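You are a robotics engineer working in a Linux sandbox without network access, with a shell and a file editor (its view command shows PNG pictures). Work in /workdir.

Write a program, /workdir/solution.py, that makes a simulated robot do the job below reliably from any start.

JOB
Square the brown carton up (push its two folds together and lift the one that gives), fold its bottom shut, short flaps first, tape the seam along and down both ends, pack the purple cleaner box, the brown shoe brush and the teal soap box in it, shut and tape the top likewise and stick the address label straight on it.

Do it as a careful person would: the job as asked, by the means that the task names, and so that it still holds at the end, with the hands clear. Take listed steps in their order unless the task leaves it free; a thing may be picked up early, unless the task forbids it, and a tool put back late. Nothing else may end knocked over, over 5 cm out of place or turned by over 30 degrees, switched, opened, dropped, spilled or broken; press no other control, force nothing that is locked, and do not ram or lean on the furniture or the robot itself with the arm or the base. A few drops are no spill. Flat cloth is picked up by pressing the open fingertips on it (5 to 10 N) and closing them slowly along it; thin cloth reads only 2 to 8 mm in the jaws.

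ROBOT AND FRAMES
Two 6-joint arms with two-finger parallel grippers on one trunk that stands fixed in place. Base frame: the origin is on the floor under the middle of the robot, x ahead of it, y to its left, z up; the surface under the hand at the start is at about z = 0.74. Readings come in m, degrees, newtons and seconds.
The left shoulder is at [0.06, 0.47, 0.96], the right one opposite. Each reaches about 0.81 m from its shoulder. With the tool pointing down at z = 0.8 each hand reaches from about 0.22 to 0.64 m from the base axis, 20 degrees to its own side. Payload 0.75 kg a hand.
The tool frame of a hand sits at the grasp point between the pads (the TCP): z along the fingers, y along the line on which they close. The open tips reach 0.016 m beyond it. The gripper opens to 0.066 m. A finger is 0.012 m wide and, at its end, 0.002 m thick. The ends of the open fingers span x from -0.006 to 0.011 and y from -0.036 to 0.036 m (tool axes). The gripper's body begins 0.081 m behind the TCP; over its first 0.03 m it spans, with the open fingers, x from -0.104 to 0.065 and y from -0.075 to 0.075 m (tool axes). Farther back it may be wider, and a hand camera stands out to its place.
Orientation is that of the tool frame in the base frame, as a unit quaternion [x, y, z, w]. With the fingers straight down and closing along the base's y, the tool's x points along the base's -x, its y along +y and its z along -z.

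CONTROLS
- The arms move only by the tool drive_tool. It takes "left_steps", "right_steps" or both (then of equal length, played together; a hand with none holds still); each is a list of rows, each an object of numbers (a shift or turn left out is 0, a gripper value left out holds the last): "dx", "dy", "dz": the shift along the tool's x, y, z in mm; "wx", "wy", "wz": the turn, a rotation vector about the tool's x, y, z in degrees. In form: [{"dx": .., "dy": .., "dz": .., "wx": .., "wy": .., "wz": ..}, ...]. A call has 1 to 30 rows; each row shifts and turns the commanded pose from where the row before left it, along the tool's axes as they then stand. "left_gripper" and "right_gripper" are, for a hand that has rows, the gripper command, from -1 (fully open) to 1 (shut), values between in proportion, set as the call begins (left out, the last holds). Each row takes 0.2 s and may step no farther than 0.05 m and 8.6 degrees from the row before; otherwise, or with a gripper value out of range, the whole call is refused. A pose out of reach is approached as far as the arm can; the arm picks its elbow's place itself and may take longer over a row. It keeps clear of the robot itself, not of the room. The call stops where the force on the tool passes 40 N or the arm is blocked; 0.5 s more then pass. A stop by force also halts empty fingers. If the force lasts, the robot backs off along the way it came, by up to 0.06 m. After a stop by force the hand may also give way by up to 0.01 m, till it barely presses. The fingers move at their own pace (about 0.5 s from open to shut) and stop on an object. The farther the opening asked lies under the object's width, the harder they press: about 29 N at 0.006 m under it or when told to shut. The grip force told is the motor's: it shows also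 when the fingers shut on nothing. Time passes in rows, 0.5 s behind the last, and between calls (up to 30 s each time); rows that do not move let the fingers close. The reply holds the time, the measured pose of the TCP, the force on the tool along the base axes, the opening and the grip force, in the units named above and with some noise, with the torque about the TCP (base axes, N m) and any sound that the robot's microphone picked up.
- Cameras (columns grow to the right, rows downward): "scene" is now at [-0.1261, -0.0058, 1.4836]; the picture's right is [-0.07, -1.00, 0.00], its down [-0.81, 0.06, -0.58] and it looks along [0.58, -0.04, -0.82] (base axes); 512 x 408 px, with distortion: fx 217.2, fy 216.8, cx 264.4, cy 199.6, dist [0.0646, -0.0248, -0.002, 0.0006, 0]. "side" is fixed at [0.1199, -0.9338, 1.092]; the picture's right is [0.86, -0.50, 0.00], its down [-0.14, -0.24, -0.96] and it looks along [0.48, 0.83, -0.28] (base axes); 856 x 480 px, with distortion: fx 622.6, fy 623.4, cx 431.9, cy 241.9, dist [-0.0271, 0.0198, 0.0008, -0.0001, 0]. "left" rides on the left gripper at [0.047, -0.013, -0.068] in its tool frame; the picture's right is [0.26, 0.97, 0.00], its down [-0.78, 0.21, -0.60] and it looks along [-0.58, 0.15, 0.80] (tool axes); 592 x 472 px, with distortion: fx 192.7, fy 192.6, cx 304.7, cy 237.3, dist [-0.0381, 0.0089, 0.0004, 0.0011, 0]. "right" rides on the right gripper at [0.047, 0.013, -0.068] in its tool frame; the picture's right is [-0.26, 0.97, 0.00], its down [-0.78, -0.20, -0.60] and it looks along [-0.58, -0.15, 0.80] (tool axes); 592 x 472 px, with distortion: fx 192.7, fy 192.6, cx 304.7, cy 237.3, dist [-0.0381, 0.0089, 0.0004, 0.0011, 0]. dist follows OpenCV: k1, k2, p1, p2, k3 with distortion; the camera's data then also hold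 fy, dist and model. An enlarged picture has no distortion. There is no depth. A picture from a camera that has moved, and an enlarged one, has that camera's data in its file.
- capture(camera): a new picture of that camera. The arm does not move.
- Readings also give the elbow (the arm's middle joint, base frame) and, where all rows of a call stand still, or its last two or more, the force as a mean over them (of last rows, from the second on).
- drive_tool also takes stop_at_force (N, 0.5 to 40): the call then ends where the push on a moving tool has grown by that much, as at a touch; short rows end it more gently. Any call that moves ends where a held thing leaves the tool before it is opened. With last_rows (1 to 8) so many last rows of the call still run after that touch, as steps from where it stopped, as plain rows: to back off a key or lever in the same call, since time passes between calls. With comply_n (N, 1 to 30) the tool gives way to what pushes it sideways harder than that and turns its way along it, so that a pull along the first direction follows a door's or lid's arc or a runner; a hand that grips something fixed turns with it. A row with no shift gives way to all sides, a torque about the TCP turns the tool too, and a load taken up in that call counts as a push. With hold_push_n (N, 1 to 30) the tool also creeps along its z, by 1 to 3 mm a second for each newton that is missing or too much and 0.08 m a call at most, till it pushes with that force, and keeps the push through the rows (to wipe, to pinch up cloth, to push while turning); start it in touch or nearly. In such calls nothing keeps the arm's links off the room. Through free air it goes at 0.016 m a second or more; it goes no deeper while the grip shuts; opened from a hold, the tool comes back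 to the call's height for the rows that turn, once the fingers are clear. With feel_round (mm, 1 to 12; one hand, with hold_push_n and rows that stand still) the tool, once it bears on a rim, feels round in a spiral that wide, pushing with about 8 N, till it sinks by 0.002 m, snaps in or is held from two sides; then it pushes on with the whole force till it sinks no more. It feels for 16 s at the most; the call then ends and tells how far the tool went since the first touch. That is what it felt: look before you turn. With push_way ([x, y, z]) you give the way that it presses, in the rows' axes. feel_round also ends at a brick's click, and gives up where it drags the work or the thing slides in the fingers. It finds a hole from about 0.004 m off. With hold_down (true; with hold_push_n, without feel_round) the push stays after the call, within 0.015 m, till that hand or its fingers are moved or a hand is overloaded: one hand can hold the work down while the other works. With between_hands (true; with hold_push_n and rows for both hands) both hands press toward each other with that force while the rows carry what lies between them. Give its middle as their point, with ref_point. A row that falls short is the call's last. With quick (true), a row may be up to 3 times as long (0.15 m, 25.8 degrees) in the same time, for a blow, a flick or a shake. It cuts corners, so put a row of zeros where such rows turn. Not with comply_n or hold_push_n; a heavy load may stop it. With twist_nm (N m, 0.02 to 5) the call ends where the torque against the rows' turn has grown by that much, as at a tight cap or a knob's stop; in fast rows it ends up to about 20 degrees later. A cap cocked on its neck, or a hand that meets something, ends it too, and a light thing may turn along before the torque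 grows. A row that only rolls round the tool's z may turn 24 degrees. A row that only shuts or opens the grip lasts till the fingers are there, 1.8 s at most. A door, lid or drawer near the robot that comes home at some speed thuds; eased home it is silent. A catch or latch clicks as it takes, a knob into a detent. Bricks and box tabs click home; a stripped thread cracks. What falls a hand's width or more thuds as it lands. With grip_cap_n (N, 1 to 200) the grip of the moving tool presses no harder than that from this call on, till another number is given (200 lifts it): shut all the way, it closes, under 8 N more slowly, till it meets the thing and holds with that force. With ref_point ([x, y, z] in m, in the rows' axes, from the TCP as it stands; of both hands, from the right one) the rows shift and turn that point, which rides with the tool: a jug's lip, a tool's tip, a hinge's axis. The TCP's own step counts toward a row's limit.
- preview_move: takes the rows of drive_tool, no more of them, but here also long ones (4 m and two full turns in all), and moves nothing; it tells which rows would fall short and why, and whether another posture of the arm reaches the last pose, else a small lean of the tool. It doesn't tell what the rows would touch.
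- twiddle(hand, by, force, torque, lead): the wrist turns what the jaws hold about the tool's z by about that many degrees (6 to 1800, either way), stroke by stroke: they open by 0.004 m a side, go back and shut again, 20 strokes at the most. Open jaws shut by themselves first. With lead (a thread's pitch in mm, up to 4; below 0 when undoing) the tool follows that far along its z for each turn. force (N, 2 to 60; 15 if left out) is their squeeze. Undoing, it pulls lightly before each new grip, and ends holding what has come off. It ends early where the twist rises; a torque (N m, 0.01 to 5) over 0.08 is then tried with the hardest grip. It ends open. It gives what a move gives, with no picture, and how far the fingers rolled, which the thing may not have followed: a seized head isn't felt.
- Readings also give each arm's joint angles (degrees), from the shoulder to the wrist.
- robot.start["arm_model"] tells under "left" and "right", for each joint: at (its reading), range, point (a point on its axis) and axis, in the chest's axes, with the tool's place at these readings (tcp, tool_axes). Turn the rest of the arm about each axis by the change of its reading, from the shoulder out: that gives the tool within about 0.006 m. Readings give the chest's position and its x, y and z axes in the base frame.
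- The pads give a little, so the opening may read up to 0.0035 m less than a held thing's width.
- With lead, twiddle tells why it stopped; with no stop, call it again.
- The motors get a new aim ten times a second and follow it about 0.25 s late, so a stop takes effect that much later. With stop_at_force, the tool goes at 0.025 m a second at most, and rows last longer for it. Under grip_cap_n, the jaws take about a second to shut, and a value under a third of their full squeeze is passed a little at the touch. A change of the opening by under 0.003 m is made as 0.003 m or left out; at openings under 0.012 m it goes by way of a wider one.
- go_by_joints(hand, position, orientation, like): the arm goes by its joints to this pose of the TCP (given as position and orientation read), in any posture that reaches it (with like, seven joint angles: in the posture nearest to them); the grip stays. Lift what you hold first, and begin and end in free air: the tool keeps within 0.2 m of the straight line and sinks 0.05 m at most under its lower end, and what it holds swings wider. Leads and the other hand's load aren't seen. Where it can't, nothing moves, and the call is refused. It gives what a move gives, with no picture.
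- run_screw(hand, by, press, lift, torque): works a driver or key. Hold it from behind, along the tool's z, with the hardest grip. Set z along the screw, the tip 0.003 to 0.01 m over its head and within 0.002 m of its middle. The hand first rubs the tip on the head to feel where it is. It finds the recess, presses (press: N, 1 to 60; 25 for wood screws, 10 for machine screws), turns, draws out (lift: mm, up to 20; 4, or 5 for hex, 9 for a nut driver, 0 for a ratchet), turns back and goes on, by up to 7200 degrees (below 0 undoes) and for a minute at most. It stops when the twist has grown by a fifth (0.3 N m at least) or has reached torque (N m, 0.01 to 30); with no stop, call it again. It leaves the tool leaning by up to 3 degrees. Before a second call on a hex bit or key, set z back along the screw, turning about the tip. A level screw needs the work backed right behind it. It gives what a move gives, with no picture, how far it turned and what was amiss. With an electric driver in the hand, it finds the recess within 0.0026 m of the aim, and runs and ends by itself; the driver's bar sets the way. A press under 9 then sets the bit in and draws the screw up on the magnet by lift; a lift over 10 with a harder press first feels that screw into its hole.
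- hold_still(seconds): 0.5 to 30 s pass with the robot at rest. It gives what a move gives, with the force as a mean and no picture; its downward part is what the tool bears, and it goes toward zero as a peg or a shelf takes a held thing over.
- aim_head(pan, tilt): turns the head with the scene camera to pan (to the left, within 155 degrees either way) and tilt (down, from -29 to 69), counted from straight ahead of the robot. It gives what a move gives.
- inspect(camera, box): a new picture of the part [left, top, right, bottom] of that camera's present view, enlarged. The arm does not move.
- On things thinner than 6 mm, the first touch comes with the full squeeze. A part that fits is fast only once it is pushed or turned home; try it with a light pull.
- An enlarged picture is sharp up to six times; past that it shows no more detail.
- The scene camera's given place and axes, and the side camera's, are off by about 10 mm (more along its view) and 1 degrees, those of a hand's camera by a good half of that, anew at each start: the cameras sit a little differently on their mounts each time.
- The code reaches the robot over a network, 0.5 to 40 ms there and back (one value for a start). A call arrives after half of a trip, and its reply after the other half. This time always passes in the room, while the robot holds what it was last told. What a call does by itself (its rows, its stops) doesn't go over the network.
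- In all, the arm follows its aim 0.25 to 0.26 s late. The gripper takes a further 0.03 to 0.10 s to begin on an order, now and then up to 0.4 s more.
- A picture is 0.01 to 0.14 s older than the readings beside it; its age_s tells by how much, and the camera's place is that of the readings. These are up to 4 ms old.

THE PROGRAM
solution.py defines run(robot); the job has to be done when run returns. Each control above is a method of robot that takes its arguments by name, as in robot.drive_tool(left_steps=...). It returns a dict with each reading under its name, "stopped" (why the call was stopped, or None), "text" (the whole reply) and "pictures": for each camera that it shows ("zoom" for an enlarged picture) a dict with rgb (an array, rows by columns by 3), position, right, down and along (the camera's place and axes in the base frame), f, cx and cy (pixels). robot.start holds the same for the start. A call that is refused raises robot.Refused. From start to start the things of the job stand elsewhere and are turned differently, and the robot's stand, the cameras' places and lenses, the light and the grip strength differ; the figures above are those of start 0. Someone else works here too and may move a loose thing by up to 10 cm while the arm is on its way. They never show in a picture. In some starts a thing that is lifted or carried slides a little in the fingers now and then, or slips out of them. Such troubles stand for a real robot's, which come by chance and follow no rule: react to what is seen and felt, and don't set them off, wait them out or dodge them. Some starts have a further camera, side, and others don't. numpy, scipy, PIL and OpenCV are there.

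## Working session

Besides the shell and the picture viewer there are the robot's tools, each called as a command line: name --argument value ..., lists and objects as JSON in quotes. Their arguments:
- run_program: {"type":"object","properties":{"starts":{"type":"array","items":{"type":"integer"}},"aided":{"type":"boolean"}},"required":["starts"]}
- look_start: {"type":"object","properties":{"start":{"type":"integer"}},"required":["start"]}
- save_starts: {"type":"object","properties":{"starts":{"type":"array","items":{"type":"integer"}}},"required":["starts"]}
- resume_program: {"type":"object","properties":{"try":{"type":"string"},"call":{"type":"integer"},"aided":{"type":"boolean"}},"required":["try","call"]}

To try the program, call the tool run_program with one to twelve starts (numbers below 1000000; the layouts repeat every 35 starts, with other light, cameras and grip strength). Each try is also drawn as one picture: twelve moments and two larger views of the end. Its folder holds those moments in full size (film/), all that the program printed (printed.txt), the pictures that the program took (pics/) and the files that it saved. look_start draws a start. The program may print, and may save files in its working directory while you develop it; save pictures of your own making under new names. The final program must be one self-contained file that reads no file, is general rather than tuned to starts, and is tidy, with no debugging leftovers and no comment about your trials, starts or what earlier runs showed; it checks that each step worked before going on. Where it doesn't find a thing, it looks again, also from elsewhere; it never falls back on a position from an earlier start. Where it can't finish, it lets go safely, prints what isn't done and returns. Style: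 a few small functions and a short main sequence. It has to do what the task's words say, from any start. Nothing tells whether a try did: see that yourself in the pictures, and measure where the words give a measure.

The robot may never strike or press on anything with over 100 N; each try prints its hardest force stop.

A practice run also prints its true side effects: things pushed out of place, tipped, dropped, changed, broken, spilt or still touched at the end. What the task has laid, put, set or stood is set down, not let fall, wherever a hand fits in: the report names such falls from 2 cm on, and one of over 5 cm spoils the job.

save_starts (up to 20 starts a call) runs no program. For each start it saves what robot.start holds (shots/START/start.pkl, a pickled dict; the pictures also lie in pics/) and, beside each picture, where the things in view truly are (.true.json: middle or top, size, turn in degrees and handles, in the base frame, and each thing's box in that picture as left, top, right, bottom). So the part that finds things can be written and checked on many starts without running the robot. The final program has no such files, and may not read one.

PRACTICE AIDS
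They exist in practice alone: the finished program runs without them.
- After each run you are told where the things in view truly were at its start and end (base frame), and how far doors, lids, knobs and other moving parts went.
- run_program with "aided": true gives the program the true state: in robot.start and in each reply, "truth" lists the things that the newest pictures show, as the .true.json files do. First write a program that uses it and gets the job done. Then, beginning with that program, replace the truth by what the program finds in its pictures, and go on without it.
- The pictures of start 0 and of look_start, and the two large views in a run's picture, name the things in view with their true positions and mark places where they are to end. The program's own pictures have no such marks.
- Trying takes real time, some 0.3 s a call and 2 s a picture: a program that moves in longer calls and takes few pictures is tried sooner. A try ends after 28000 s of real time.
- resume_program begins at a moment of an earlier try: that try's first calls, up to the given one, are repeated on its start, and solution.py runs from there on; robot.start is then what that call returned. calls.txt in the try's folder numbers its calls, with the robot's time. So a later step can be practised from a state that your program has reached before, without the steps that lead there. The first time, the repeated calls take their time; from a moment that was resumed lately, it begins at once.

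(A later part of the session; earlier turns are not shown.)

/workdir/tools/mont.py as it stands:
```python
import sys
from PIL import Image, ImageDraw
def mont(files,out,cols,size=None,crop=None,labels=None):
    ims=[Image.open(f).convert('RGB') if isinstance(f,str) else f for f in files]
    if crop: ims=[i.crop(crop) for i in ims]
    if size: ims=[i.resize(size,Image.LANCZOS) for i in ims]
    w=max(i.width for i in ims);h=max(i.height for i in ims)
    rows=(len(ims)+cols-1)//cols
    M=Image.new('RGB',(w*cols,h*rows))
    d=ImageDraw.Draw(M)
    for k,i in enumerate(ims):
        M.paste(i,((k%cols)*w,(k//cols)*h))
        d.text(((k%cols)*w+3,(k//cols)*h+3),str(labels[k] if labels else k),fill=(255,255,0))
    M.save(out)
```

```bash
cd /workdir && cat src/d_things.py src/e_eyes.py; cat tools/lg.sh
```

```text
# ------------------------------------------------------------------ the things and their shapes

HALF_LENGTH, HALF_WIDTH, FLAP, CARD_THICKNESS = .110, .075, .075, .004
SHORT_HINGE, LONG_HINGE = .042, .046        # from the middle of the walls' height
HALF_TUBE = LONG_HINGE + FLAP


@dataclass(frozen=True)
class Thing:
    """Something on the table: the middle of its footprint, its yaw, its size and its colours."""
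    x: float
    y: float
    yaw: float
    size: tuple = (0, 0, 0)
    colours: tuple = ()
    name: str = ""
    yaws = range(-90, 90, 15)               # the ways it may be turned
    background = (MAT, PALE, CARD)          # colours that it is seen against
    loose = ()                              # what else about it can change

    def at(self, along=0.0, across=0.0, z=TABLE):
        u, w = heading(self.yaw)
        return vec(self.x, self.y, z) + u * along + w * across

    def place(self, points):
        return points @ rot_z(self.yaw).T + self.at()

    def moved(self, by):
        return replace(self, x=self.x + by[0], y=self.y + by[1])

    def is_at(self, other, distance, angle):
        return math.hypot(self.x - other.x, self.y - other.y) < distance and abs(self.yaw - other.yaw) < angle

    def toward(self, other, part):
        return replace(self.moved((other.at() - self.at()) * part), yaw=self.yaw + (other.yaw - self.yaw) * part)

    def solids(self):
        length, width, height = self.size
        return [self.place(cuboid((-length / 2, length / 2), (-width / 2, width / 2), (0, height)))]

    def points(self):
        """Points all over the block that it takes up."""
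        sides = [np.linspace(-side / 2, side / 2, 2 + int(side / .012)) for side in self.size]
        return self.place(cuboid(*sides) + UP * self.size[2] / 2)

    def distance(self, points):
        """How far the nearest of these points is from its footprint; below 0 inside."""
        out = np.abs((points - self.at()) @ rot_z(self.yaw))[:, :2] - vec(*self.size[:2]) / 2
        return (np.linalg.norm(np.maximum(out, 0), axis=1) + np.minimum(out.max(1), 0)).min(initial=1.0)


def tube(shear, upper, lower):
    """The carton's walls and flaps round its middle, z along its opening. Flaps: near, far, left, right."""
    u, across = vec(1, 0, 0), vec(cos(shear), sin(shear), 0)
    end_out, side_out = vec(sin(shear), -cos(shear), 0), vec(0, 1, 0)
    walls = [(-u * HALF_LENGTH, across * HALF_WIDTH, -end_out, SHORT_HINGE),
             (u * HALF_LENGTH, across * HALF_WIDTH, end_out, SHORT_HINGE),
             (across * HALF_WIDTH, u * HALF_LENGTH, side_out, LONG_HINGE),
             (-across * HALF_WIDTH, u * HALF_LENGTH, -side_out, LONG_HINGE)]
    half, solids = CARD_THICKNESS / 2, []
    for (inner, span, out, hinge), *angles in zip(walls, upper, lower):
        middle = inner + out * half
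        solids.append(middle + CORNERS @ [span, out * half, UP * hinge])
        for end, angle in zip((UP, -UP), angles):
            way, normal = end * cos(angle) - out * sin(angle), end * sin(angle) + out * cos(angle)
            solids.append(middle + end * hinge + way * FLAP / 2 + CORNERS @ [span * .985, normal * half, way * FLAP / 2])
    return solids


@dataclass(frozen=True)
class Sleeve(Thing):
    """The carton lying on its front wall, placed by that wall; shear is 2 when flat and 90 when square."""
    colours: tuple = (CARD,)
    name: str = "carton"
    shear: float = 2.0
    yaws = range(-140, -39, 10)

    @property
    def loose(self):
        return ("shear",) if self.shear > 2 else ()

    def centre(self):
        return self.at(HALF_WIDTH * cos(self.shear), 0, TABLE + CARD_THICKNESS + HALF_WIDTH * sin(self.shear))

    def solids(self):
        return [s @ (rot_z(self.yaw) @ rot_x(90)).T + self.centre() for s in tube(self.shear, (0,) * 4, (0,) * 4)]

    def flat(self):
        """The block that it takes up when flat."""
        return Thing(*self.at(HALF_WIDTH)[:2], self.yaw, (2 * (HALF_LENGTH + HALF_WIDTH), 2 * HALF_TUBE, .013))


@dataclass(frozen=True)
class Box(Thing):
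    """The carton with an end up: on its open top flaps (legs), or on its shut bottom. Flaps fold in up to 90."""
    size: tuple = (.228, .158, .096)
    colours: tuple = (CARD, TAPE)
    name: str = "carton"
    legs: bool = True
    near: float = 0.0
    far: float = 0.0
    left: float = 0.0
    right: float = 0.0
    yaws = range(-130, 50, 10)

    @property
    def loose(self):
        return tuple(flap for flap in ("near", "far", "left", "right") if getattr(self, flap) < 80)

    @property
    def middle(self):
        return TABLE + LONG_HINGE + (FLAP if self.legs else .001)

    @property
    def top(self):
        return self.middle + LONG_HINGE + CARD_THICKNESS / 2

    def solids(self):
        parts = tube(90, (self.near, self.far, self.left, self.right), (0 if self.legs else 90,) * 4)
        return [self.place(s + UP * (self.middle - TABLE)) for s in parts]

    def on_flap(self, flap, angle, radius, off):
        """A point this far from an upper flap's hinge and off its outer face, and the way that the flap folds."""
        u, w = heading(self.yaw)
        inward = {"near": u, "far": -u, "left": -w, "right": w}[flap]
        half, hinge = (HALF_LENGTH, SHORT_HINGE) if flap in ("near", "far") else (HALF_WIDTH, LONG_HINGE)
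        way, normal = UP * cos(angle) + inward * sin(angle), UP * sin(angle) - inward * cos(angle)
        return self.at(z=self.middle + hinge) - inward * half + way * radius + normal * off, inward


GUN_HEIGHT = .029                           # of its middle plane, as it lies on its side
ROLLER = vec(.1415, -.0505, 0)              # gun axes: x to the nose, y to the roll's side, z out of the roll
GUN_GRIP = vec(-.044, -.0176, -.005)
HANDLE = cuboid((-.151, -.025), (-.0262, -.0102), (-.014, .018))
ROLL = cylinder(.037, .007, .053, (-.023, .025))
HUB = cylinder(.037, .007, .0365, (.026,))
NOSE = cylinder(*ROLLER[:2], .0125, (-.023, .025))
BAND = np.vstack([NOSE, ROLL[[21, 51]]])


@dataclass(frozen=True)
class Gun(Thing):
    colours: tuple = (TAPE, RED)
    name: str = "tape gun"
    yaws = range(-180, 180, 12)

    def solids(self):
        return [self.place(part + UP * GUN_HEIGHT) for part in (HANDLE, ROLL)]

    def points(self):
        handle = np.vstack(np.linspace(HANDLE[:4], HANDLE[4:], 12))
        return self.place(np.vstack([handle, ROLL, NOSE]) + UP * GUN_HEIGHT)


@dataclass(frozen=True)
class Label(Thing):
    size: tuple = (.09, .06, .075)          # its height is that at which it lies
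    colours: tuple = (PALE,)
    name: str = "label"
    yaws = range(-50, 51, 10)
    background = (MAT, CARD, DARK)

    def solids(self):
        return [super().solids()[0][1::2]]

    def with_feeder(self):
        """Points all over the label and the feeder that it sticks out of."""
        feeder = Thing(*self.at(.038)[:2], self.yaw, (.118, .12, .075))
        return np.vstack([self.points(), feeder.points()])


@dataclass(frozen=True)
class Brush(Thing):
    def solids(self):
        """Only its wooden back shows clearly."""
        return [self.place(cuboid((-.05, .05), (-.0175, .0175), (0, .018)))]


CLEANER = Thing(.4, .15, 0, (.135, .042, .042), (PURPLE,), "cleaner box")
BRUSH = Brush(.4, .15, 0, (.104, .04, .033), (WOOD,), "shoe brush")
SOAP = Thing(.4, .15, 0, (.07, .045, .028), (TEAL,), "soap box")


def hand_clearance(pose, width, points):
    """How far the nearest of these points is from the hand with this opening; below 0 inside."""
    x, y, z = ((points - pose[0]) @ pose[1]).T
    taper = np.clip((.016 - z) / .055, 0, 1)
    fingers = np.max([np.abs(x - .002) - .006 - .02 * taper, np.abs(y) - width / 2 - .002 - .023 * taper, z - .016], 0)
    rail = np.max([np.abs(x) - .03, np.abs(y) - .075, z + .081, -.11 - z], 0)
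    cameras = np.max([x - .062, -.11 - x, np.abs(y) - .03, z + .072, -.145 - z], 0)
    return np.min([fingers, rail, cameras], initial=1.0)


# ------------------------------------------------------------------ finding things

FINGER = {side: np.array([(x, side * y, z) for z, xs, ys in ((.016, (-.0013, .0087), (0,)),
                                                             (-.014, (-.012, .0137), (.002, .014)))
                          for x in xs for y in ys]) + vec(0, side * OPEN / 2, 0) for side in (1, -1)}


def middle_of(thing):
    corners = np.vstack(thing.solids())
    return (corners.min(0) + corners.max(0)) / 2


def votes_for(view, thing):
    contra = [kind for kind in thing.background if kind not in thing.colours]
    return view.votes(thing.colours, contra, .004 * view.scale(middle_of(thing)))


def ringed(view, thing):
    """A template that is +1 on the thing's silhouette and -1 on a ring round it."""
    mask = view.outline(thing.solids())
    return 2.0 * mask - cv2.dilate(mask, disc(min(.009 * view.scale(middle_of(thing)), 15)))


def fitted(view, guess):
    """The thing near this guess whose silhouette fits the picture best."""
    votes, names = votes_for(view, guess), ("x", "y", "yaw") + guess.loose
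    start = vec(*(getattr(guess, name) for name in names))

    def thing(values):
        return replace(guess, **dict(zip(names, values.tolist())))

    def score(values):
        return view.score(votes, thing(values).solids()) - 3 * np.abs(values - start)[3:].sum()

    return thing(climb(score, start, (.006, .006, 3) + (8,) * len(guess.loose)))


def searched(view, guess, reach):
    """The best place and yaw for a thing within this distance of the guess."""
    votes, middle, found = votes_for(view, guess), middle_of(guess), []
    for yaw in guess.yaws:
        thing = replace(guess, yaw=yaw)
        shift, score = best_shift(votes, ringed(view, thing), min(reach * view.scale(middle), 400))
        found.append((score, thing.moved(view.on_level(view.project(middle) + shift, middle[2]) - middle)))
    best = [fitted(view, thing) for _, thing in sorted(found, key=lambda item: -item[0])[:2]]
    return max(best, key=lambda thing: agreement(view, thing))


def agreement(view, thing):
    """1 where the picture shows just this silhouette, near 0 or below where it does not bear it out."""
    votes, template = votes_for(view, thing), ringed(view, thing)
    pixels = view.project(np.vstack(thing.solids()))
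    inside, ring = votes[template > 0], votes[template < 0]
    if (pixels < 0).any() or (pixels > view.size).any() or not len(ring) or (inside > 0).mean() < .3:
        return -1.0
    return 1 - 4 * (inside < 0).sum() / (inside != 0).sum() - 1.5 * (ring > 0).mean()


def fingertips(view, pose, reach):
    """Those of the two open fingertips that show clearly: each one's place in the tool's frame, and its pixel."""
    votes = np.where(view.kind == DARK, 1, -1).astype(np.float32)
    tips = {side: FINGER[side][:2].mean(0) for side in FINGER}
    scale, templates = view.scale(pose[0]), {}
    for side, tip in tips.items():
        window = np.zeros(view.kind.shape, np.uint8)
        cv2.circle(window, np.int32(view.project(pose[0] + pose[1] @ tip)).tolist(), int(.015 * scale), 1, -1)
        templates[side] = window * (2.0 * view.outline([FINGER[side] @ pose[1].T + pose[0]]) - 1)
    rough, _ = best_shift(votes, sum(templates.values()), reach * scale)
    found = []
    for side, template in templates.items():
        shift, score = best_shift(votes, np.roll(template, rough[::-1].astype(int), (0, 1)), .007 * scale)
        if score > .8 * np.abs(template).sum():
            found.append((tips[side], view.project(pose[0] + pose[1] @ tips[side]) + rough + shift))
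    return found


def mount_of(reply, hand):
    """The pose of a hand's camera in the tool's frame."""
    view, R = View(reply["pictures"][hand]), Rotation.from_quat(reply[f"{hand}_orientation"]).as_matrix()
    return R.T @ (view.origin - reply[f"{hand}_position"]), R.T @ view.axes


class Eyes:
    """The head camera, held still, and the cameras on the hands."""

    def __init__(self, rig):
        self.rig, self.robot, self.fix = rig, rig.robot, np.zeros(6)
        self.mount = {hand: mount_of(rig.robot.start, hand) for hand in SIDE}
        self.robot.aim_head(pan=0, tilt=52)
        self.whole = View(self.robot.capture(camera="scene")["pictures"]["scene"])

    def look(self, point, radius):
        """An enlarged picture of the surroundings of a point."""
        whole = self.whole
        half = whole.size * min(.5, radius * whole.scale(point) / whole.size[0])
        middle = np.clip(whole.project(point), half, whole.size - half)
        reply = self.robot.inspect(camera="scene", box=np.r_[middle - half, middle + half].astype(int).tolist())
        return View(reply["pictures"]["zoom"], whole.white).corrected(self.fix)

    def from_hand(self, hand):
        view, (p, R) = View(self.robot.capture(camera=hand)["pictures"][hand], self.whole.white), self.rig.pose(hand)
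        view.origin, view.axes = p + R @ self.mount[hand][0], R @ self.mount[hand][1]
        return view

    def views(self, thing):
        """Pictures that may show a thing: a close one, a wide one, and what the hands see."""
        radius = np.ptp(np.vstack(thing.solids()), axis=0).max() * .65 + .11
        yield self.look(middle_of(thing), radius)
        yield self.look(middle_of(thing), .55)
        for hand in SIDE:
            yield self.from_hand(hand)

    def find(self, guess, reach=.3):
        """The thing as it is now; it is looked for where it was, then all round, then from the hands."""
        for number, view in enumerate(self.views(guess)):
            thing = fitted(view, guess)
            if agreement(view, thing) < .7:
                thing = max(thing, searched(view, guess, reach), key=lambda t: agreement(view, t))
            if agreement(view, thing) > .45:
                closer = next(self.views(thing)) if number else view
                again = fitted(closer, thing)
                return again if agreement(closer, again) > .45 else thing
        raise Failed(f"the {guess.name} is not to be seen")


def gun_in_tool(sag, skew, *shift):
    """The gun's pose in the tool's frame, once it has sagged about the jaws' axis and slewed between them."""
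    axes = rot_y(-sag) @ rot_x(180) @ rot_z(-skew)
    return vec(*shift) - axes @ GUN_GRIP, axes


def held_gun(view, pose):
    """The place of the roller and the gun's axes in the tool's frame, as the hand's camera shows them."""
    reddish = (view.hue[..., 0] > .2) & (view.hue.sum(2) > .17) & (view.light > .06)
    red = np.where(reddish, 1, -1).astype(np.float32)
    whole = np.maximum(red, view.votes((TAPE,), (MAT, PALE)))

    def parts(values, *solids):
        p, R = gun_in_tool(*values)
        return [(solid @ R.T + p) @ pose[1].T + pose[0] for solid in solids]

    def score(values):
        return view.score(red, parts(values, HANDLE, HUB)) + .3 * view.score(whole, parts(values, ROLL))

    rough = sorted(itertools.product(range(0, 61, 5), (-5, 3, 11), (-.01, .005, .02), (0,), (.006,)), key=score)
    best = max((climb(score, start, (2, 2, .003, .001, .002)) for start in rough[-4:]), key=score)
    if view.score(red, parts(best, HANDLE, HUB)) < .6 * view.outline(parts(best, HANDLE, HUB)).sum():
        raise Failed("the tape gun does not sit right in the hand")
    p, R = gun_in_tool(*best)
    return p + R @ ROLLER, R


def lined_up(view, pose, held):
    """The held gun, shifted and swung sideways till it matches the head camera's picture."""
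    roller, axes = pose[0] + pose[1] @ held[0], pose[1] @ held[1]
    seen = np.where(view.kind == DARK, 0, np.clip((view.hue[..., 0] - .26) / .05, -1, 1)).astype(np.float32)
    area = (.01 * view.scale(roller)) ** 2

    def gun(x):
        return roller + axes[:, 2] * x[0], axes @ rot_y(x[1])

    def score(x):
        p, R = gun(x)
        solids = [(solid - ROLLER) @ R.T + p + view.axes[:, 1] * x[2] for solid in (HANDLE, ROLL, HUB, BAND)]
        return view.score(seen, solids) / area - (x[2] / .005) ** 2

    p, R = gun(climb(score, (0, 0, 0), (.006, 2, .004), 4))
    return pose[1].T @ (p - pose[0]), pose[1].T @ R
#!/bin/bash
# lg.sh RUN START from-step [to-step] : log without pic lines unless P=1
f=/workdir/runs/$(printf %03d $1)_start$2/log.txt
awk -v a="$3" -v b="${4:-99}" '/^== /{s=$2} /^END/{print; exit} (s>=a && s<=b){print}' $f | { [ -z "$P" ] && grep -v '^        pic' || cat; } | sed -E 's/ +/ /g; s/\[ /[/g' | cut -c1-${W:-190}
```

```bash
cd /workdir/tools && ./lg.sh 78 13 6 6 | head -120
```

```text
== 6 seal_bottom after call 169 t=227.2 real 243
 170 228.6 shut_bottom:2 d3 L[2 -2 7] w66 F17 R[0 1 3] w66 F14 
 171 234.1 shut_bottom:3 d25 L[1 2 -3] w66 F2 R[1 -2 1] w66 F10 
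 find pic61 shut_bottom:3 carton (0.355 -0.090 -21) left2 right-1 err[6 1 0] | c[0.349 -0.091 0.861] yaw-19.8 uz-0.00 vz-1.00 th87 lb96 rb96 0.1s
 173 235.5 shut_bottom:4 d4 L[-2 1 -2] w66 F4 R[2 -2 -1] w66 F5 
 174 236.2 shut_bottom:4 d1 L[-2 1 -3] w66 F17 R[0 0 -2] w66 F10 
 175 236.9 shut_bottom:4 d1 L[-2 0 -3] w66 F11 
 176 239.2 shut_bottom:5 d9 L[11 1 15] w66 F15 R[3 2 8] w66 F11 
 177 241.0 hold_shut:3 d6 L[7 -6 27] w66 F19 R[3 5 15] w66 F17 
!! seal_bottom: the long flaps do not shut
 179 242.1 let_go:11 d3 L[7 -6 24] w66 F18 R[3 5 15] w66 F18 
 180 243.2 let_go:11 d3 L[5 3 5] w66 F18 R[-2 0 1] w66 F9 
 181 244.6 let_go:11 d4 L[3 4 4] w66 F7 R[-5 -2 0] w66 F8 
 182 246.3 let_go:11 g0 L[-113 269 3] w66 F11 
 183 247.8 let_go:11 g0 R[-42 -169 0] w66 F6 
 184 248.9 shut_bottom:2 d3 L[-3 -1 1] w66 F11 R[-1 2 0] w66 F10 
 185 251.1 shut_bottom:3 d8 L[1 2 -1] w66 F16 R[0 2 -4] w66 F7 
 find pic63 shut_bottom:3 carton (0.348 -0.107 -21) left34 right54 err[4 -1 0] | c[0.344 -0.105 0.861] yaw-19.8 uz0.00 vz-1.00 th88 bb34 fb48 lb96 rb95 0.2s
 187 252.4 shut_bottom:3 d2 L[2 1 -3] w66 F18 R[-1 1 0] w66 F8 
 find pic64 shut_bottom:3 carton (0.348 -0.107 -21) left34 right55 err[4 -1 0] | c[0.344 -0.105 0.861] yaw-19.8 uz0.00 vz-1.00 th88 bb34 fb48 lb96 rb95 0.1s
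 189 254.0 shut_bottom:4 d4 L[1 -1 -1] w66 F6 R[2 3 -1] w66 F5 
 190 254.8 shut_bottom:4 d1 R[-1 1 -4] w66 F10 
 191 255.6 shut_bottom:4 d1 R[0 0 0] w66 F10 
 192 257.9 shut_bottom:5 d9 L[0 -3 5] w66 F14 R[-2 -2 2] w66 F9 
 193 259.6 hold_shut:3 d6 L[-1 -6 13] w66 F14 R[1 3 15] w66 F17 
 195 265.2 hold_shut:6 h0 
 196 266.9 hold_shut:7 d6 R[-2 -2 -1] w66 F7 
 find pic67 hold_shut:8 carton (0.348 -0.106 -21) right60 err[4 -2 0] | c[0.344 -0.104 0.861] yaw-19.9 uz-0.00 vz-1.00 th87 bb90 fb53 lb96 rb95 0.1s
 199 272.0 take_gun:2 d22 R[-4 1 -2] w55 F10 
 find pic68 take_gun:2 tape gun (0.439 -0.482 4) err[-3 3] -1 z0.769 tilt0 0.1s
 201 273.0 take_gun:3 d2 R[-3 -1 0] w55 F5 
 202 274.3 take_gun:4 d3 R[-2 -2 -3] w55 F5 
 203 275.0 take_gun:4 d1 R[-1 0 -2] w55 F9 
 204 275.7 take_gun:4 d1 R[-1 1 0] w55 F8 
 205 277.0 take_gun:5 d4 R[0 0 3] w55 F5 
 206 277.7 take_gun:5 d1 R[-1 1 -2] w55 F8 
 207 278.4 take_gun:5 d1 R[0 -1 -1] w55 F6 
 208 279.8 take_gun:6 d3 R[1 -1 0] w20 F2 
 209 282.5 take_gun:8 d11 R[-3 -4 -1] w20 F11 
 find pic69 tape:4 carton (0.348 -0.105 -21) right59 err[4 -1 0] | c[0.345 -0.104 0.861] yaw-19.8 uz0.00 vz-1.00 th87 bb90 fb53 lb96 rb95 0.1s
 gun cap4 sag14 skew-2 roller[0.19 0.021 0.04 ] [-6 3 0]
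 212 289.4 tack:2 d30 R[177 -242 -173] w20 F10 
 214 292.7 tack:2 d14 R[2 0 -6] w20 F14 
 gun cap5 sag10 skew-1 roller[0.192 0.028 0.024] [1 2 5]
 line pic72 [39 -37 127] -5 > [39 -40 127] -5 TRUE[40 -39 123] -4 lean-3
 218 294.1 tack:2 d2 R[3 0 -8] w19 F14 
 220 295.1 tack:2 d1 R[-2 0 -1] w19 F10 
 221 296.4 tack:3 d4 R[1 1 -5] w19 F1 
 gun cap6 sag10 skew-2 roller[0.194 0.023 0.028] [6 4 3]
 line pic75 [50 -11 68] -1 > [50 -17 68] -1 TRUE[44 -17 67] 0 lean-2
 225 297.7 tack:3 d2 R[-2 1 -5] w19 F13 
 227 298.4 tack:3 d1 R[-1 0 -2] w19 F10 
 228 299.2 tack:3 d1 R[0 0 1] w19 F10 
 229 303.7 tack:4 d20 R[1 -5 20] w19 F11 heard: rip, rip 
 231 305.9 tack:5 d8 R[2 -1 -1] w19 F16 heard: snap 
 find pic79 tape:8 carton (0.348 -0.105 -21) err[3 -1 0] | c[0.345 -0.104 0.861] yaw-20.0 uz0.00 vz-1.00 th87 bb90 fb90 lb96 rb95 0.1s
 234 307.7 far_end:1 d6 R[3 -2 -5] w19 F15 
 gun cap7 sag5 skew1 roller[0.192 0.034 0.008] [-1 -1 6]
 line pic81 [142 -15 61] -6 > [142 -12 61] -4 TRUE[145 -11 55] -2 lean-3
 238 309.1 far_end:1 d2 R[3 -2 -7] w19 F2 
 240 309.8 far_end:1 d1 R[4 -1 -6] w19 F9 
 241 310.5 far_end:1 d1 R[2 0 -7] w19 F12 
 242 311.8 far_end:2 d4 R[-1 1 6] w19 F3 
 244 312.6 far_end:2 d1 R[1 0 -2] w19 F3 
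 245 313.3 far_end:2 d1 R[-1 0 -6] w19 F17 
 246 316.0 far_end:3 d11 R[5 -6 -2] w20 F14 heard: rip 
 248 318.6 far_end:4 d10 R[-1 1 -2] w19 F11 
 250 319.6 seam:2 d2 R[-1 1 -7] w19 F16 
 gun cap8 sag7 skew-2 roller[0.194 0.023 0.015] [3 1 4]
 line pic86 [107 2 26] -1 > [107 1 26] 0 TRUE[105 4 23] 2 lean2
 253 320.9 seam:2 d2 R[-1 2 -5] w19 F12 
 254 321.6 seam:2 d1 R[0 -1 -1] w19 F10 
 255 323.7 seam:5 d7 R[0 -2 21] w19 F12 heard: rip 
 line pic87 [94 3 12] 3 > [94 2 12] 2 TRUE[87 -8 11] 1 lean-5
 257 325.9 seam:5 d8 R[-2 -4 21] w19 F13 
 line pic88 [47 -5 12] 2 > [47 -8 12] 1 TRUE[37 -14 12] 1 lean-4
 259 328.0 seam:5 d8 R[-1 -2 19] w19 F11 heard: snap, rip 
 line pic89 [-4 2 10] 2 > [-4 -6 10] 0 TRUE[-11 -8 11] 1 lean-4
 261 330.2 seam:5 d8 R[-1 -4 18] w19 F12 heard: rip, rip 
 line pic90 [-52 -1 9] 2 > [-52 -6 9] 1 TRUE[-60 -8 11] 1 lean-3
 263 332.4 seam:5 d8 R[-1 -4 17] w19 F11 heard: rip 
 line pic91 [-103 -2 8] 2 > [-103 -3 8] 2 TRUE[-109 -6 10] 1 lean-3
 265 334.0 seam:9 d5 R[-1 0 -1] w19 F13 
 266 340.5 near_end:1 d30 R[101 84 -3] w19 F3 
 268 343.6 near_end:1 d12 R[2 -3 -2] w19 F15 
 gun cap9 sag3 skew-1 roller[0.194 0.025 0.003] [3 8 4]
 line pic94 [-111 2 33] 0 > [-111 -3 33] -0 TRUE[-109 -2 27] 0 lean65
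 272 344.9 near_end:1 d2 R[1 -3 -6] w19 F10 
 274 345.7 near_end:1 d1 R[2 0 -1] w19 F10 
 275 346.4 near_end:1 d1 R[1 0 -1] w19 F10 
 276 348.5 near_end:2 d8 R[-3 3 -1] w19 F4 
 278 350.5 near_end:3 d7 R[-13 4 4] w20 F19 heard: rip 
 280 352.3 near_end:4 d6 R[-3 2 -1] w20 F9 
 282 354.2 tear_off:2 d7 R[-3 1 2] w20 F12 heard: snap 
 gun cap10 sag1 skew0 roller[0.193 0.03 -0.002] [6 12 5]
 284 361.0 tear_off:4 d30 R[0 0 -4] w19 F9 
 gun cap11 sag4 skew1 roller[0.193 0.031 0.007] [-1 2 2]
 find pic99 tape:18 carton (0.357 -0.102 -18) err[5 0 0] | c[0.352 -0.102 0.861] yaw-17.1 uz0.00 vz-1.00 th87 bb90 fb90 lb96 rb95 0.1s
 bare pic100 {'seam'}
 288 363.4 seam:2 d7 R[-5 0 -11] w19 F13 
 gun cap12 sag7 skew-0 roller[0.193 0.026 0.015] [3 1 5]
 line pic101 [98 2 24] 1 > [98 -2 24] 1 TRUE[97 7 20] 3 lean-0
 291 364.7 seam:2 d2 R[-3 1 -10] w19 F15 
 292 365.4 seam:2 d1 R[1 2 -1] w19 F13 
 293 366.1 seam:2 d1 R[2 0 1] w19 F12 
 294 368.0 seam:5 d7 R[4 -5 24] w19 F14 heard: rip 
 line pic102 [101 0 15] 3 > [101 1 15] 3 TRUE[98 5 13] 4 lean-2
 296 370.2 seam:5 d8 R[3 -3 24] w19 F12 heard: rip, rip 
 line pic103 [52 0 14] 2 > [52 0 14] 2 TRUE[50 2 12] 3 lean-1
 298 372.3 seam:5 d8 R[2 -4 23] w19 F11 heard: rip 
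 line pic104 [2 1 14] 3 > [2 1 14] 3 TRUE[-1 5 12] 4 lean-2
 300 374.5 seam:5 d8 R[4 -2 22] w19 F10 heard: rip, rip 
 line pic105 [-47 2 13] 3 > [-47 1 13] 3 TRUE[-50 5 12] 4 lean-2
 302 376.7 seam:5 d8 R[3 -2 21] w19 F10 heard: rip 
 line pic106 [-100 0 12] 3 > [-100 0 12] 3 TRUE[-102 2 12] 4 lean-2
 304 378.3 seam:9 d5 R[2 -1 5] w19 F12 
 305 380.2 tear_off:2 d7 R[-2 0 -1] w19 F14 heard: snap 
 gun cap13 sag4 skew0 roller[0.193 0.029 0.004] [2 1 2]
 307 382.6 tear_off:4 d8 R[-1 0 -2] w19 F11 
 gun cap14 sag4 skew0 roller[0.193 0.03 0.007] [-2 3 3]
```

```bash
cd /workdir/tools && cat tail.py; cat build.py; cat v.py
```

```text
# ---- development only: logging, truth, resuming
import sys,pickle,glob,time,traceback,os
np.set_printoptions(precision=3,suppress=True,linewidth=200)
LOG=open('log.txt','a'); DATA=open('data.pkl','ab')
def log(*a): print(*a,file=LOG,flush=True)
def caller(skip=('move','swing','follow','play','grip','take','touch','wait','jump','roll','approach','call','f','find','look','views','from_hand','dev_find','<lambda>','see_gun','find_carton','<genexpr>','<dictcomp>','dev_gun','hover','line_up','dev_line')):
    f=sys._getframe(1); out=[]
    while f and len(out)<1:
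        if f.f_code.co_name not in skip and f.f_code.co_name!='caller': out.append(f'{f.f_code.co_name}:{f.f_lineno-f.f_code.co_firstlineno}')
        f=f.f_back
    return out[0]
def cpose(T):
    th=[t['now'] if 'left' in n or 'right' in n else 180-t['now'] for n,t in T.items() if n.endswith(' wall')]; th=th[0] if th else 90
    e=vec(cos(th),0,sin(th)); n=vec(-sin(th),0,cos(th)); V=vec(0,1,0)
    mid={'front':-.075*e-vec(0,0,.002),'back':.075*e+vec(0,0,.002),'left':vec(-.11,0,0)+.002*n,'right':vec(.11,0,0)-.002*n}; P=[];Q=[]
    for k,m in mid.items():
        w=T.get('brown carton' if k=='front' else f'brown carton {k} wall')
        if w: P.append(m); Q.append(w['centre'])
        for f,s in(('top',1),('bottom',-1)):
            t=T.get(f'brown carton {k} {f} flap')
            if t: P.append(m+V*s*(.046 if k in('front','back') else .042)); Q.append(t['pivot'])
    if len(P)<3: return None
    P,Q=np.array(P),np.array(Q); R=Rotation.align_vectors(Q-Q.mean(0),P-P.mean(0))[0].as_matrix(); return Q.mean(0)-R@P.mean(0),R,th
def carton_text(T):
    c=cpose(T)
    if not c: return '-'
    c,M,th=c; yaw=wrap(math.degrees(math.atan2(M[1,0],M[0,0]))+45,180)-45
    return f"c{c} yaw{yaw:.1f} uz{M[2,0]:.2f} vz{M[2,1]:.2f} th{th:.0f} "+' '.join(f"{n[13]}{n.split()[3][0]}{t['now']:.0f}" for n,t in sorted(T.items()) if n.endswith(' flap') and abs(t['now'])>4)
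NAMES={'cleaner box':'purple cleaner box','shoe brush':'brown shoe brush','soap box':'teal soap box','label':'address label'}
class Spy:
    def __init__(s,robot): s.r=robot; s.start=robot.start; s.Refused=robot.Refused; s.n=0; s.T={}; s.job=None; s.last=robot.start; s.pics=-1; s.hp=0; s.t0=time.time()
    def call(s,name,**k):
        try: r=getattr(s.r,name)(**k)
        except s.Refused as e: log('   REFUSED',name,caller(),e); raise
        s.n+=1; s.last=r if 'time_s' in r else s.last; s.pics+=name=='inspect'; s.hp+=name=='capture'
        if name in('capture','inspect') and 'truth' in r: s.T={t['name']:t for t in r['truth']}
        return r
    def __getattr__(s,name):
        def f(**k):
            r=s.call(name,**k)
            if name in('drive_tool','go_by_joints','hold_still') and s.job:
                rig=s.job.rig; rig.reply=r; who=caller(); hands=[h for h in SIDE if k.get(h+'_steps') or k.get('hand')==h]
                n=len(k.get(hands[0]+'_steps',[])) if hands else 0
                for h in hands: a=rig.arms[h]; pickle.dump((s.n,who,h,name,n,a.joints-a.offset,a.way,a.bias,inverse(h,a.command,a.reading(r)),a.reading(r),r[h+'_contact_force'],r[h+'_ft_torque'],r['stopped']),DATA); DATA.flush()
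                heard=re.findall(r'heard[^\n]*',r['text'])
                log(f"{s.n:4d} {r['time_s']:6.1f} {who:20s} {name[0]}{n:<2d}",*[f"{h[0].upper()}{np.round(1000*(rig.pose(h)[0]-rig.goal(h)[0])).astype(int)} w{1000*rig.width(h):.0f} F{np.linalg.norm(r[h+'_contact_force']):.0f}" for h in hands],*heard,*re.findall(r'out of reach[^\n]*',r['text']),re.sub(r'the force on the tool passed its limit| ?\(the readings.*|; the commanded.*','',r['stopped'] or ''))
                if CONFIG.get('snap')=='all' and who.split(':')[0] not in('calibrate','survey') or who.split(':')[0] in CONFIG.get('snap','').split():
                    if n>1 and getattr(s.job,'carton',None):
                        s.job.eyes.look(s.job.carton.at(z=.83) if 'good' not in who else rig.pose(LEFT)[0],.27); log(f'        pic{s.pics}',carton_text(s.T))
                        if CONFIG.get('side') and 'side' in s.start['pictures']: s.call('capture',camera='side')
            return r
        return f
_find=Eyes.find
def dev_find(self,guess,reach=.3):
    spy=self.robot; t0=time.process_time()
    try: t=_find(self,guess,reach)
    except Failed: log(f'     FIND FAILED pic{spy.pics}',guess,'|',carton_text(spy.T)); raise
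    finally: FINDS.append((spy.pics,guess,locals().get('t'),self.fix,self.whole.white)); pickle.dump([(p,*[None if x is None else (type(x).__name__,vars(x)) for x in(g,f)],a,b) for p,g,f,a,b in FINDS],open('finds.pkl','wb'))
    T=spy.T; txt=f"({t.x:.3f} {t.y:.3f} {t.yaw:.0f})"+''.join(f' {k}{getattr(t,k):.0f}' for k in t.loose)
    if t.name=='carton':
        c=cpose(T)
        if c: txt+=f" err{np.round(1000*((t.centre() if isinstance(t,Sleeve) else t.at(z=t.middle))-c[0])).astype(int)} | "+carton_text(T)
    else:
        k=T.get(NAMES.get(t.name)) or next((v for n,v in T.items() if t.name=='tape gun' and 'gun' in n and 'centre' in v),None)
        if k: txt+=f" err{np.round(1000*(t.at()-k['centre'])[:2]).astype(int)} {wrap(t.yaw-k['yaw']-90*(t.name=='label'),180):.0f} z{k['centre'][2]:.3f} tilt{k['tilt']}"
    log(f'     find pic{spy.pics} {caller()} {t.name}',txt,f'{time.process_time()-t0:.1f}s'); return t
FINDS=[]; Eyes.find=dev_find
_see=see_gun
def dev_gun(job):
    roller,axes=_see(job); p,R=job.rig.pose(RIGHT); k=next((v for n,v in job.robot.T.items() if 'gun' in n and 'centre' in v),None)
    log(f'     gun cap{job.robot.hp} sag{math.degrees(math.asin(axes[2,0])):.0f} skew{math.degrees(math.asin(axes[1,0])):.0f} roller{roller}',np.round(1000*(p+R@(roller-axes@ROLLER)-k['centre'])).astype(int) if k else '')
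    return roller,axes
see_gun=dev_gun
def true_roller(job):
    spy=job.robot; box=job.carton; T=spy.T; k=T.get('red tape gun'); c=cpose(T)
    if not(k and c and 'handles' in k): return None
    yaw=wrap(math.degrees(math.atan2(c[1][1,0],c[1][0,0]))+45,180)-45; ut,wt=heading(yaw); a=unit(vec(*k['centre'])-k['handles'][0])
    n=unit(np.cross(-wt,a)); ang=math.atan2(.0175,.0936); a2=a*math.cos(ang)-n*math.sin(ang); b2=np.cross(-wt,a2)
    r=k['centre']+a2*ROLLER[0]+b2*ROLLER[1]-c[0]-UP*.048
    return vec(r@ut,r@wt,r[2]),math.degrees(math.asin(a2@wt)),math.degrees(math.asin(a2@ut))
_line=Strip.line_up; LINES=[]
def dev_line(self):
    job=self.job; before=self.held; _line(self); spy=job.robot; box=job.carton; u,w=heading(box.yaw); B=np.array([u,w,UP]); p,R=job.rig.pose(RIGHT); t=true_roller(job)
    f=lambda h:f"{np.round(1000*B@(p+R@h[0]-box.at(z=box.top))).astype(int)} {math.degrees(math.asin(R@h[1][:,0]@w)):.0f}"
    log(f'     line pic{spy.pics} {f(before)} > {f(self.held)}',t and f"TRUE{np.round(1000*t[0]).astype(int)} {t[1]:.0f} lean{t[2]:.0f}")
    LINES.append((spy.pics,job.eyes.fix,job.eyes.whole.white,(p,R),before,vars(box),t)); pickle.dump(LINES,open('lines.pkl','wb'))
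Strip.line_up=dev_line
_bare=bare_places
def bare_places(job):
    b=_bare(job); log(f'     bare pic{job.robot.pics}',b); return b
def pack_state(o):
    if isinstance(o,Thing): return ('T',type(o).__name__,dict(vars(o)))
    if isinstance(o,dict): return {k:pack_state(v) for k,v in o.items()}
    return o
def unpack_state(o):
    if isinstance(o,tuple) and len(o)==3 and isinstance(o[0],str) and o[0]=='T': return globals()[o[1]](**o[2])
    if isinstance(o,dict): return {k:unpack_state(v) for k,v in o.items()}
    return o
_print=print
def print(*a,**k):
    _print(*([str(a[0])[:90]] if 'file' not in k else a),**k)
    if 'file' not in k: log('!!',str(a[0])[:90])
TRIES=CONFIG.get('tries',2); _attempt=attempt; STATES=[]
def checkpoint(job,number,name):
        spy=job.robot; spy.job=job; log(f"== {number} {name} after call {spy.n} t={spy.last['time_s']} real {time.time()-spy.t0:.0f}")
        STATES.append(dict(number=number,n=spy.n,pics=spy.pics,t=spy.last['time_s'],pos=spy.last['left_position']+spy.last['right_position'],job=pack_state({k:v for k,v in vars(job).items() if k not in('robot','rig','eyes','put_back')}),
                           arms={h:dict(vars(x)) for h,x in job.rig.arms.items()},eyes=(job.eyes.fix,job.eyes.mount,dict(vars(job.eyes.whole)) if not STATES else None)))
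        pickle.dump(STATES,open('states.pkl','wb'))
def attempt(job,step,*a):
    spy=job.robot; number=next((i for i,s in enumerate(STEPS) if s[1:]==(step,*a)),None)
    if number is not None:
        checkpoint(job,number,step.__name__)
        if number==1: log('fix',job.eyes.fix*vec(1e3,1e3,1e3,1,1,1),*[x.offset for x in job.rig.arms.values()],job.eyes.mount[RIGHT][0],'edge',job.edge)
        if number>CONFIG.get('to',99): raise GaveUp
    return _attempt(job,step,*a)
_run=run
if os.path.exists('/workdir/tools/exp.py') and CONFIG.get('exp'): exec(open('/workdir/tools/exp.py').read())
def run(robot):
    spy=Spy(robot); s=robot.start
    try:
        if s['time_s']==0: return globals()[CONFIG['exp']](Job(spy)) if CONFIG.get('exp') else _run(spy)
        pos=s['left_position']+s['right_position']
        S=[(np.abs(np.subtract(x['pos'],pos)).max()+abs(x['t']-s['time_s'])*1e-4,f,x,X[0]) for f in glob.glob(f"/workdir/runs/{CONFIG.get('src',0):03d}_*/states.pkl") for X in [pickle.load(open(f,'rb'))] for x in X]
        d,f,x,first=min(S,key=lambda k:k[0]); log('state from',f,x['number'],d); spy.n=x['n']
        job=Job.__new__(Job); job.robot=spy; job.rig=Rig(spy); job.put_back=None; vars(job).update(unpack_state(x['job'])); job.gun_place=getattr(job,'gun_place',job.gun)
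        for h,a in job.rig.arms.items(): vars(a).update(x['arms'][h])
        e=job.eyes=Eyes.__new__(Eyes); e.rig,e.robot,e.fix,e.mount=job.rig,spy,*x['eyes'][:2]; e.whole=View.__new__(View); vars(e.whole).update(first['eyes'][2])
        spy.job=job
        if CONFIG.get('exp'): return globals()[CONFIG['exp']](job)
        for number,(_,step,*a) in enumerate(STEPS):
            if number>=x['number']: attempt(job,step,*a)
        for h in SIDE: job.rig.jump(h,READY[h])
    except GaveUp: pass
    except Exception: log(traceback.format_exc()); _print(traceback.format_exc()[-600:])
    finally:
        if spy.job and spy.job.carton: spy.job.eyes.look(spy.job.carton.at(z=.83),.2); log('END',spy.n,spy.last['time_s'],carton_text(spy.T)); log(*[f"\n    {n}: { {k:v for k,v in t.items() if k not in('box','name')} }" for n,t in spy.T.items() if 'now' not in t])
"""build.py [dev] [k=v ...] -> solution.py"""
import sys,glob
src=''.join(open(f).read() for f in sorted(glob.glob('/workdir/src/[a-y]_*.py')))
if 'dev' in sys.argv:
    src+='\n\nCONFIG=dict(%s)\n'%','.join(a for a in sys.argv[1:] if '=' in a)+open('/workdir/tools/tail.py').read()
open('/workdir/solution.py','w').write(src); compile(src,'solution.py','exec'); print(len(src.splitlines()),'lines')
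"""v.py RUN [kind] [idx list] [cols] [scale] -> view/m1.png"""
import sys,glob; sys.path.insert(0,'/workdir/tools')
from mont import mont
from PIL import Image
run=sorted(glob.glob("/workdir/runs/*"))[-1] if sys.argv[1]=="last" else sorted(glob.glob(f"/workdir/runs/{int(sys.argv[1]):03d}_*"))[0] if sys.argv[1].isdigit() else sys.argv[1]
kind=sys.argv[2] if len(sys.argv)>2 else 'zoom'
f=sorted(glob.glob(f'{run}/film/*.png')) if kind=='film' else sorted(glob.glob(f'{run}/pics/*{kind}.png')) if not kind.startswith('/') else sorted(glob.glob(f'{run}{kind}'))
idx=eval(sys.argv[3]) if len(sys.argv)>3 and sys.argv[3]!='-' else range(len(f))
f=[f[i] for i in idx if -len(f)<=i<len(f)]
cols=int(sys.argv[4]) if len(sys.argv)>4 else 3
sc=float(sys.argv[5]) if len(sys.argv)>5 else .7
ims=[Image.open(x).convert('RGB') for x in f]; ims=[i.resize((int(i.width*sc),int(i.height*sc)),Image.LANCZOS) for i in ims]
mont(ims,'/workdir/view/m1.png',cols,labels=[x.split('/')[-1][:-4] for x in f]); print(len(f),run)
```

```bash
cd /workdir/tools && P=1 ./lg.sh 78 13 7 11 | grep -v ' d1 ' | head -150
```

```text
== 7 turn_over after call 327 t=405.6 real 530
 328 410.2 turn_over:5 d20 L[1 0 -3] w66 F5 R[-1 0 2] w66 F5 
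 pic115 c[0.351 -0.097 0.861] yaw-17.2 uz0.00 vz-1.00 th87 bb90 fb90 lb95 rb95
 find pic116 turn_over:5 carton (0.355 -0.099 -19) err[4 -2 0] | c[0.351 -0.097 0.861] yaw-17.2 uz0.00 vz-1.00 th87 bb90 fb90 lb95 rb95 0.1s
 331 411.7 turn_over:6 d4 L[-2 0 0] w66 F14 R[-1 0 4] w66 F8 
 pic117 c[0.351 -0.097 0.861] yaw-17.2 uz0.00 vz-1.00 th87 bb90 fb90 lb95 rb95
 335 415.3 turn_over:7 d8 L[16 11 -4] w66 F29 R[3 -5 -1] w66 F25 
 pic118 c[0.356 -0.098 0.862] yaw-18.3 uz0.00 vz-1.00 th87 bb90 fb90 lb95 rb95
 337 421.9 turn_over:10 d30 L[34 5 69] w66 F23 R[11 -8 63] w66 F19 
 pic119 c[0.358 -0.048 0.907] yaw-17.4 uz0.71 vz0.71 th87 bb90 fb90 lb95 rb94
 339 424.2 turn_over:10 d9 L[19 9 -2] w66 F14 R[-3 -4 -10] w66 F11 
 pic120 c[0.355 -0.049 0.83 ] yaw-18.2 uz0.01 vz1.00 th87 bb90 fb90 lb95 rb94
 341 425.4 turn_over:14 d3 L[17 10 0] w66 F18 R[-5 -3 -8] w66 F20 
 pic121 c[0.354 -0.048 0.814] yaw-18.3 uz0.00 vz1.00 th87 bb90 fb90 lb95 rb94
 343 427.0 turn_over:15 d5 L[18 10 -2] w66 F19 R[-4 -3 -8] w66 F23 
 pic122 c[0.355 -0.048 0.797] yaw-18.4 uz0.00 vz1.00 th87 bb90 fb90 lb95 rb94
 345 429.4 turn_over:16 d9 L[1 -1 0] w66 F7 R[0 -1 0] w66 F12 
 pic123 c[0.352 -0.049 0.787] yaw-16.6 uz-0.00 vz1.00 th87 bb90 fb90 lb95
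 find pic124 turn_over:17 carton (0.355 -0.048 -16) near0 far-0 left2 right-1 err[3 1 0] | c[0.352 -0.049 0.787] yaw-16.6 uz-0.00 vz1.00 th87 bb90 fb90 lb95 0.2s
== 8 open_top after call 347 t=429.4 real 562
 348 436.4 open_top:3 d30 L[16 24 0] w0 F6 R[-15 -25 -4] w0 F12 
 pic125 c[0.352 -0.049 0.787] yaw-16.6 uz-0.00 vz1.00 th87 bb90 fb90 lb95
 350 439.8 open_top:3 d13 L[0 -1 -2] w0 F15 R[-1 0 -2] w0 F10 
 pic126 c[0.352 -0.049 0.787] yaw-16.6 uz-0.00 vz1.00 th87 bb90 fb90 lb95
 find pic127 open_top:3 carton (0.355 -0.048 -16) near0 far0 left2 right-1 err[3 1 0] | c[0.352 -0.049 0.787] yaw-16.6 uz-0.00 vz1.00 th87 bb90 fb90 lb95 0.1s
 353 441.1 open_top:4 d3 L[0 -1 -1] w0 F6 R[-3 0 -3] w0 F4 
 pic128 c[0.352 -0.049 0.787] yaw-16.6 uz-0.00 vz1.00 th87 bb90 fb90 lb95
 357 445.6 open_top:5 d12 L[-3 -6 9] w0 F11 R[4 3 9] w0 F11 
 pic129 c[0.35 -0.046 0.787] yaw-16.9 uz0.00 vz1.00 th87 bb90 bt-83 fb90 ft-86 rb94
 359 449.2 open_top:6 h0 
 360 450.9 open_top:7 d6 L[-1 0 7] w0 F7 R[2 1 6] w0 F7 
 pic130 c[0.351 -0.044 0.787] yaw-17.4 uz-0.00 vz1.00 th87 bb90 bt-47 fb90 ft-49 lb93
 362 455.1 open_top:8 d18 R[1 -3 4] w0 F10 
 pic131 c[0.351 -0.044 0.787] yaw-17.3 uz-0.00 vz1.00 th87 bb90 bt-47 ft-49 lb93 rb94
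 find pic132 open_top:9 carton (0.355 -0.043 -18) near0 far0 left-42 right-48 err[4 1 0] | c[0.351 -0.044 0.787] yaw-17.3 uz-0.00 vz1.00 th87 bb90 bt-47 ft-49 lb93 rb94 0.1s
== 9 pack after call 364 t=455.1 real 589
 find pic133 pack:2 cleaner box (0.400 0.593 2) err[17 -2] 0 z0.761 tilt0 0.1s
 366 460.2 take_good:8 d22 L[-1 0 -1] w60 F8 
 find pic134 take_good:8 cleaner box (0.399 0.592 1) err[16 -3] 0 z0.761 tilt0 0.1s
 368 461.4 take_good:13 d3 L[-1 -2 0] w60 F6 
 369 462.7 take_good:14 d4 L[-2 -4 0] w60 F5 
 372 465.6 take_good:15 d3 L[1 2 0] w41 F1 
 373 467.6 take_good:17 d7 L[-1 3 4] w41 F10 
 374 468.7 pack:6 d3 L[0 4 1] w41 F9 
 pic135 c[0.351 -0.044 0.787] yaw-17.3 uz-0.00 vz1.00 th87 fb90 ft-49 lb93
 find pic136 pack:7 carton (0.355 -0.043 -18) near0 far-1 left-43 right-48 err[4 1 0] | c[0.351 -0.044 0.787] yaw-17.3 uz-0.00 vz1.00 th87 fb90 ft-49 lb93 0.1s
 377 473.0 set_down:2 d18 L[3 1 -4] w41 F24 
 pic137 c[0.351 -0.044 0.787] yaw-17.3 uz0.00 vz1.00 th87 bt-47 fb90 ft-49 lb93 rb94
 379 474.8 set_down:3 d6 L[-1 -1 -1] w41 F6 
 pic138 c[0.351 -0.044 0.787] yaw-17.3 uz-0.00 vz1.00 th87 bb90 fb90 ft-49 lb93 rb94
 381 476.7 set_down:4 d7 L[-1 0 -1] w41 F8 
 pic139 c[0.351 -0.044 0.787] yaw-17.3 uz-0.00 vz1.00 th87 bb90 fb90 ft-49 lb91 rb90
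 383 478.1 set_down:8 d3 L[-1 0 -2] w50 F10 
 pic140 c[0.351 -0.044 0.787] yaw-17.0 uz0.00 vz1.00 th87 bb90 fb90 ft-49 lb90 rb90
 385 480.1 set_down:9 d7 L[-1 0 1] w50 F7 
 pic141 c[0.351 -0.045 0.787] yaw-17.0 uz0.00 vz1.00 th87 bb90 bt-47 fb90 ft-49 rb90
== 10 pack after call 386 t=480.1 real 622
 find pic142 pack:2 shoe brush (0.460 0.262 0) err[11 -4] -1 z0.756 tilt0 0.1s
 388 482.7 take_good:8 d10 L[-1 0 -2] w58 F15 
 find pic143 take_good:8 shoe brush (0.465 0.262 0) err[16 -3] -1 z0.756 tilt0 0.2s
 390 484.0 take_good:13 d3 L[0 2 -2] w58 F6 
 393 486.7 take_good:14 d4 L[-1 0 1] w58 F7 
 394 488.1 take_good:15 d3 L[-2 0 -1] w39 F9 
 395 490.0 take_good:17 d7 L[-1 -3 1] w39 F8 
 396 491.1 pack:6 d3 L[-2 -2 0] w39 F8 
 pic144 c[0.351 -0.044 0.787] yaw-17.1 uz0.00 vz1.00 th87 bb90 bt-47 ft-49
 find pic145 pack:7 carton (0.353 -0.044 -18) near0 far-2 left-43 right-48 err[3 1 0] | c[0.351 -0.044 0.787] yaw-17.1 uz0.00 vz1.00 th87 bb90 bt-47 ft-49 0.1s
 399 493.8 set_down:2 d10 L[-3 2 -1] w39 F26 
 pic146 c[0.351 -0.045 0.787] yaw-17.0 uz0.00 vz1.00 th87 bb90 bt-47 fb90 ft-49 rb90
 401 495.5 set_down:3 d6 L[-1 3 0] w39 F7 
 pic147 c[0.35 -0.044 0.787] yaw-16.9 uz-0.00 vz1.00 th87 bb90 bt-47 fb90 ft-49 lb90 rb90
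 405 498.9 set_down:4 d7 L[2 -4 5] w39 F10 
 pic148 c[0.348 -0.045 0.787] yaw-16.6 uz-0.00 vz1.00 th87 bb90 bt-48 fb90 ft-48 lb90 rb90
 407 500.3 set_down:8 d3 L[1 -3 3] w48 F12 
 pic149 c[0.348 -0.045 0.787] yaw-16.6 uz-0.00 vz1.00 th87 bb90 bt-51 fb90 ft-48 lb90 rb90
 409 502.3 set_down:9 d7 L[0 -1 6] w48 F7 
 pic150 c[0.348 -0.045 0.787] yaw-16.6 uz0.00 vz1.00 th87 bb90 bt-47 fb90 ft-48 rb90
== 11 pack after call 410 t=502.3 real 655
 FIND FAILED pic152 Thing(x=np.float64(0.5350000000000004), y=np.float64(0.6000000000000003), yaw=-90, size=(0.07, 0.045, 0.028), colours=(7,), name='soap box') | c[0.348 -0.045 0.787] yaw-1
!! pack: the soap box is not to be seen
 415 504.2 let_go:11 d3 L[0 -2 11] w63 F6 R[-1 -6 4] w15 F2 
 416 505.5 let_go:11 d4 L[-1 -1 6] w63 F7 R[0 -4 4] w15 F6 
 417 506.6 let_go:11 d3 L[-1 -2 6] w63 F17 R[1 -4 4] w15 F7 
 418 508.7 let_go:11 g0 L[-49 295 3] w63 F11 
 419 509.5 let_go:11 g0 R[-18 -12 -5] w15 F10 
 find pic153 pack:2 soap box (0.540 0.603 -91) err[18 -6] -1 z0.754 tilt0 0.1s
 421 515.3 take_good:8 d25 L[0 1 -2] w63 F20 
 find pic154 take_good:8 soap box (0.537 0.603 -92) err[15 -6] -2 z0.754 tilt0 0.1s
 423 516.5 take_good:13 d3 L[0 0 0] w63 F6 
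 424 517.8 take_good:14 d4 L[0 1 -1] w63 F12 
 425 519.1 take_good:15 d3 L[0 0 -2] w44 F6 
 426 521.0 take_good:17 d7 L[-2 2 -1] w44 F7 
 427 522.1 pack:6 d3 L[-3 2 -1] w44 F7 
 pic155 c[0.348 -0.044 0.787] yaw-16.5 uz0.00 vz1.00 th87 fb90 ft-48
 find pic156 pack:7 carton (0.351 -0.044 -17) near0 far-1 left-44 right-47 err[3 0 0] | c[0.348 -0.044 0.787] yaw-16.5 uz0.00 vz1.00 th87 fb90 ft-48 0.1s
 430 528.0 set_down:2 d26 L[-1 0 -1] w44 F20 
 pic157 c[0.348 -0.044 0.787] yaw-16.6 uz-0.00 vz1.00 th87 bb90 bt-47 fb90 ft-48 lb90
 432 530.0 set_down:3 d6 L[-1 -2 -4] w44 F4 
 pic158 c[0.348 -0.044 0.787] yaw-16.6 uz0.00 vz1.00 th87 bb90 bt-47 fb90 ft-48 lb90 rb90
 436 533.4 set_down:4 d7 L[-1 0 12] w44 F15 
 pic159 c[0.348 -0.044 0.787] yaw-16.6 uz0.00 vz1.00 th87 bb90 bt-60 fb90 ft-48 lb90 rb90
 438 534.7 set_down:8 d3 L[0 -1 13] w53 F12 
 pic160 c[0.348 -0.044 0.787] yaw-16.6 uz0.00 vz1.00 th87 bb90 bt-60 fb90 ft-48 lb90 rb90
 440 536.7 set_down:9 d7 L[-2 2 8] w53 F7 
 pic161 c[0.348 -0.042 0.787] yaw-15.6 uz0.00 vz1.00 th87 bb90 bt-47 fb90 ft-48 rb90
END 531 661.9 c[0.356 -0.026 0.787] yaw-15.2 uz0.00 vz1.00 th89 bb90 bt53 ft52 lt88 rb90 rt88
```

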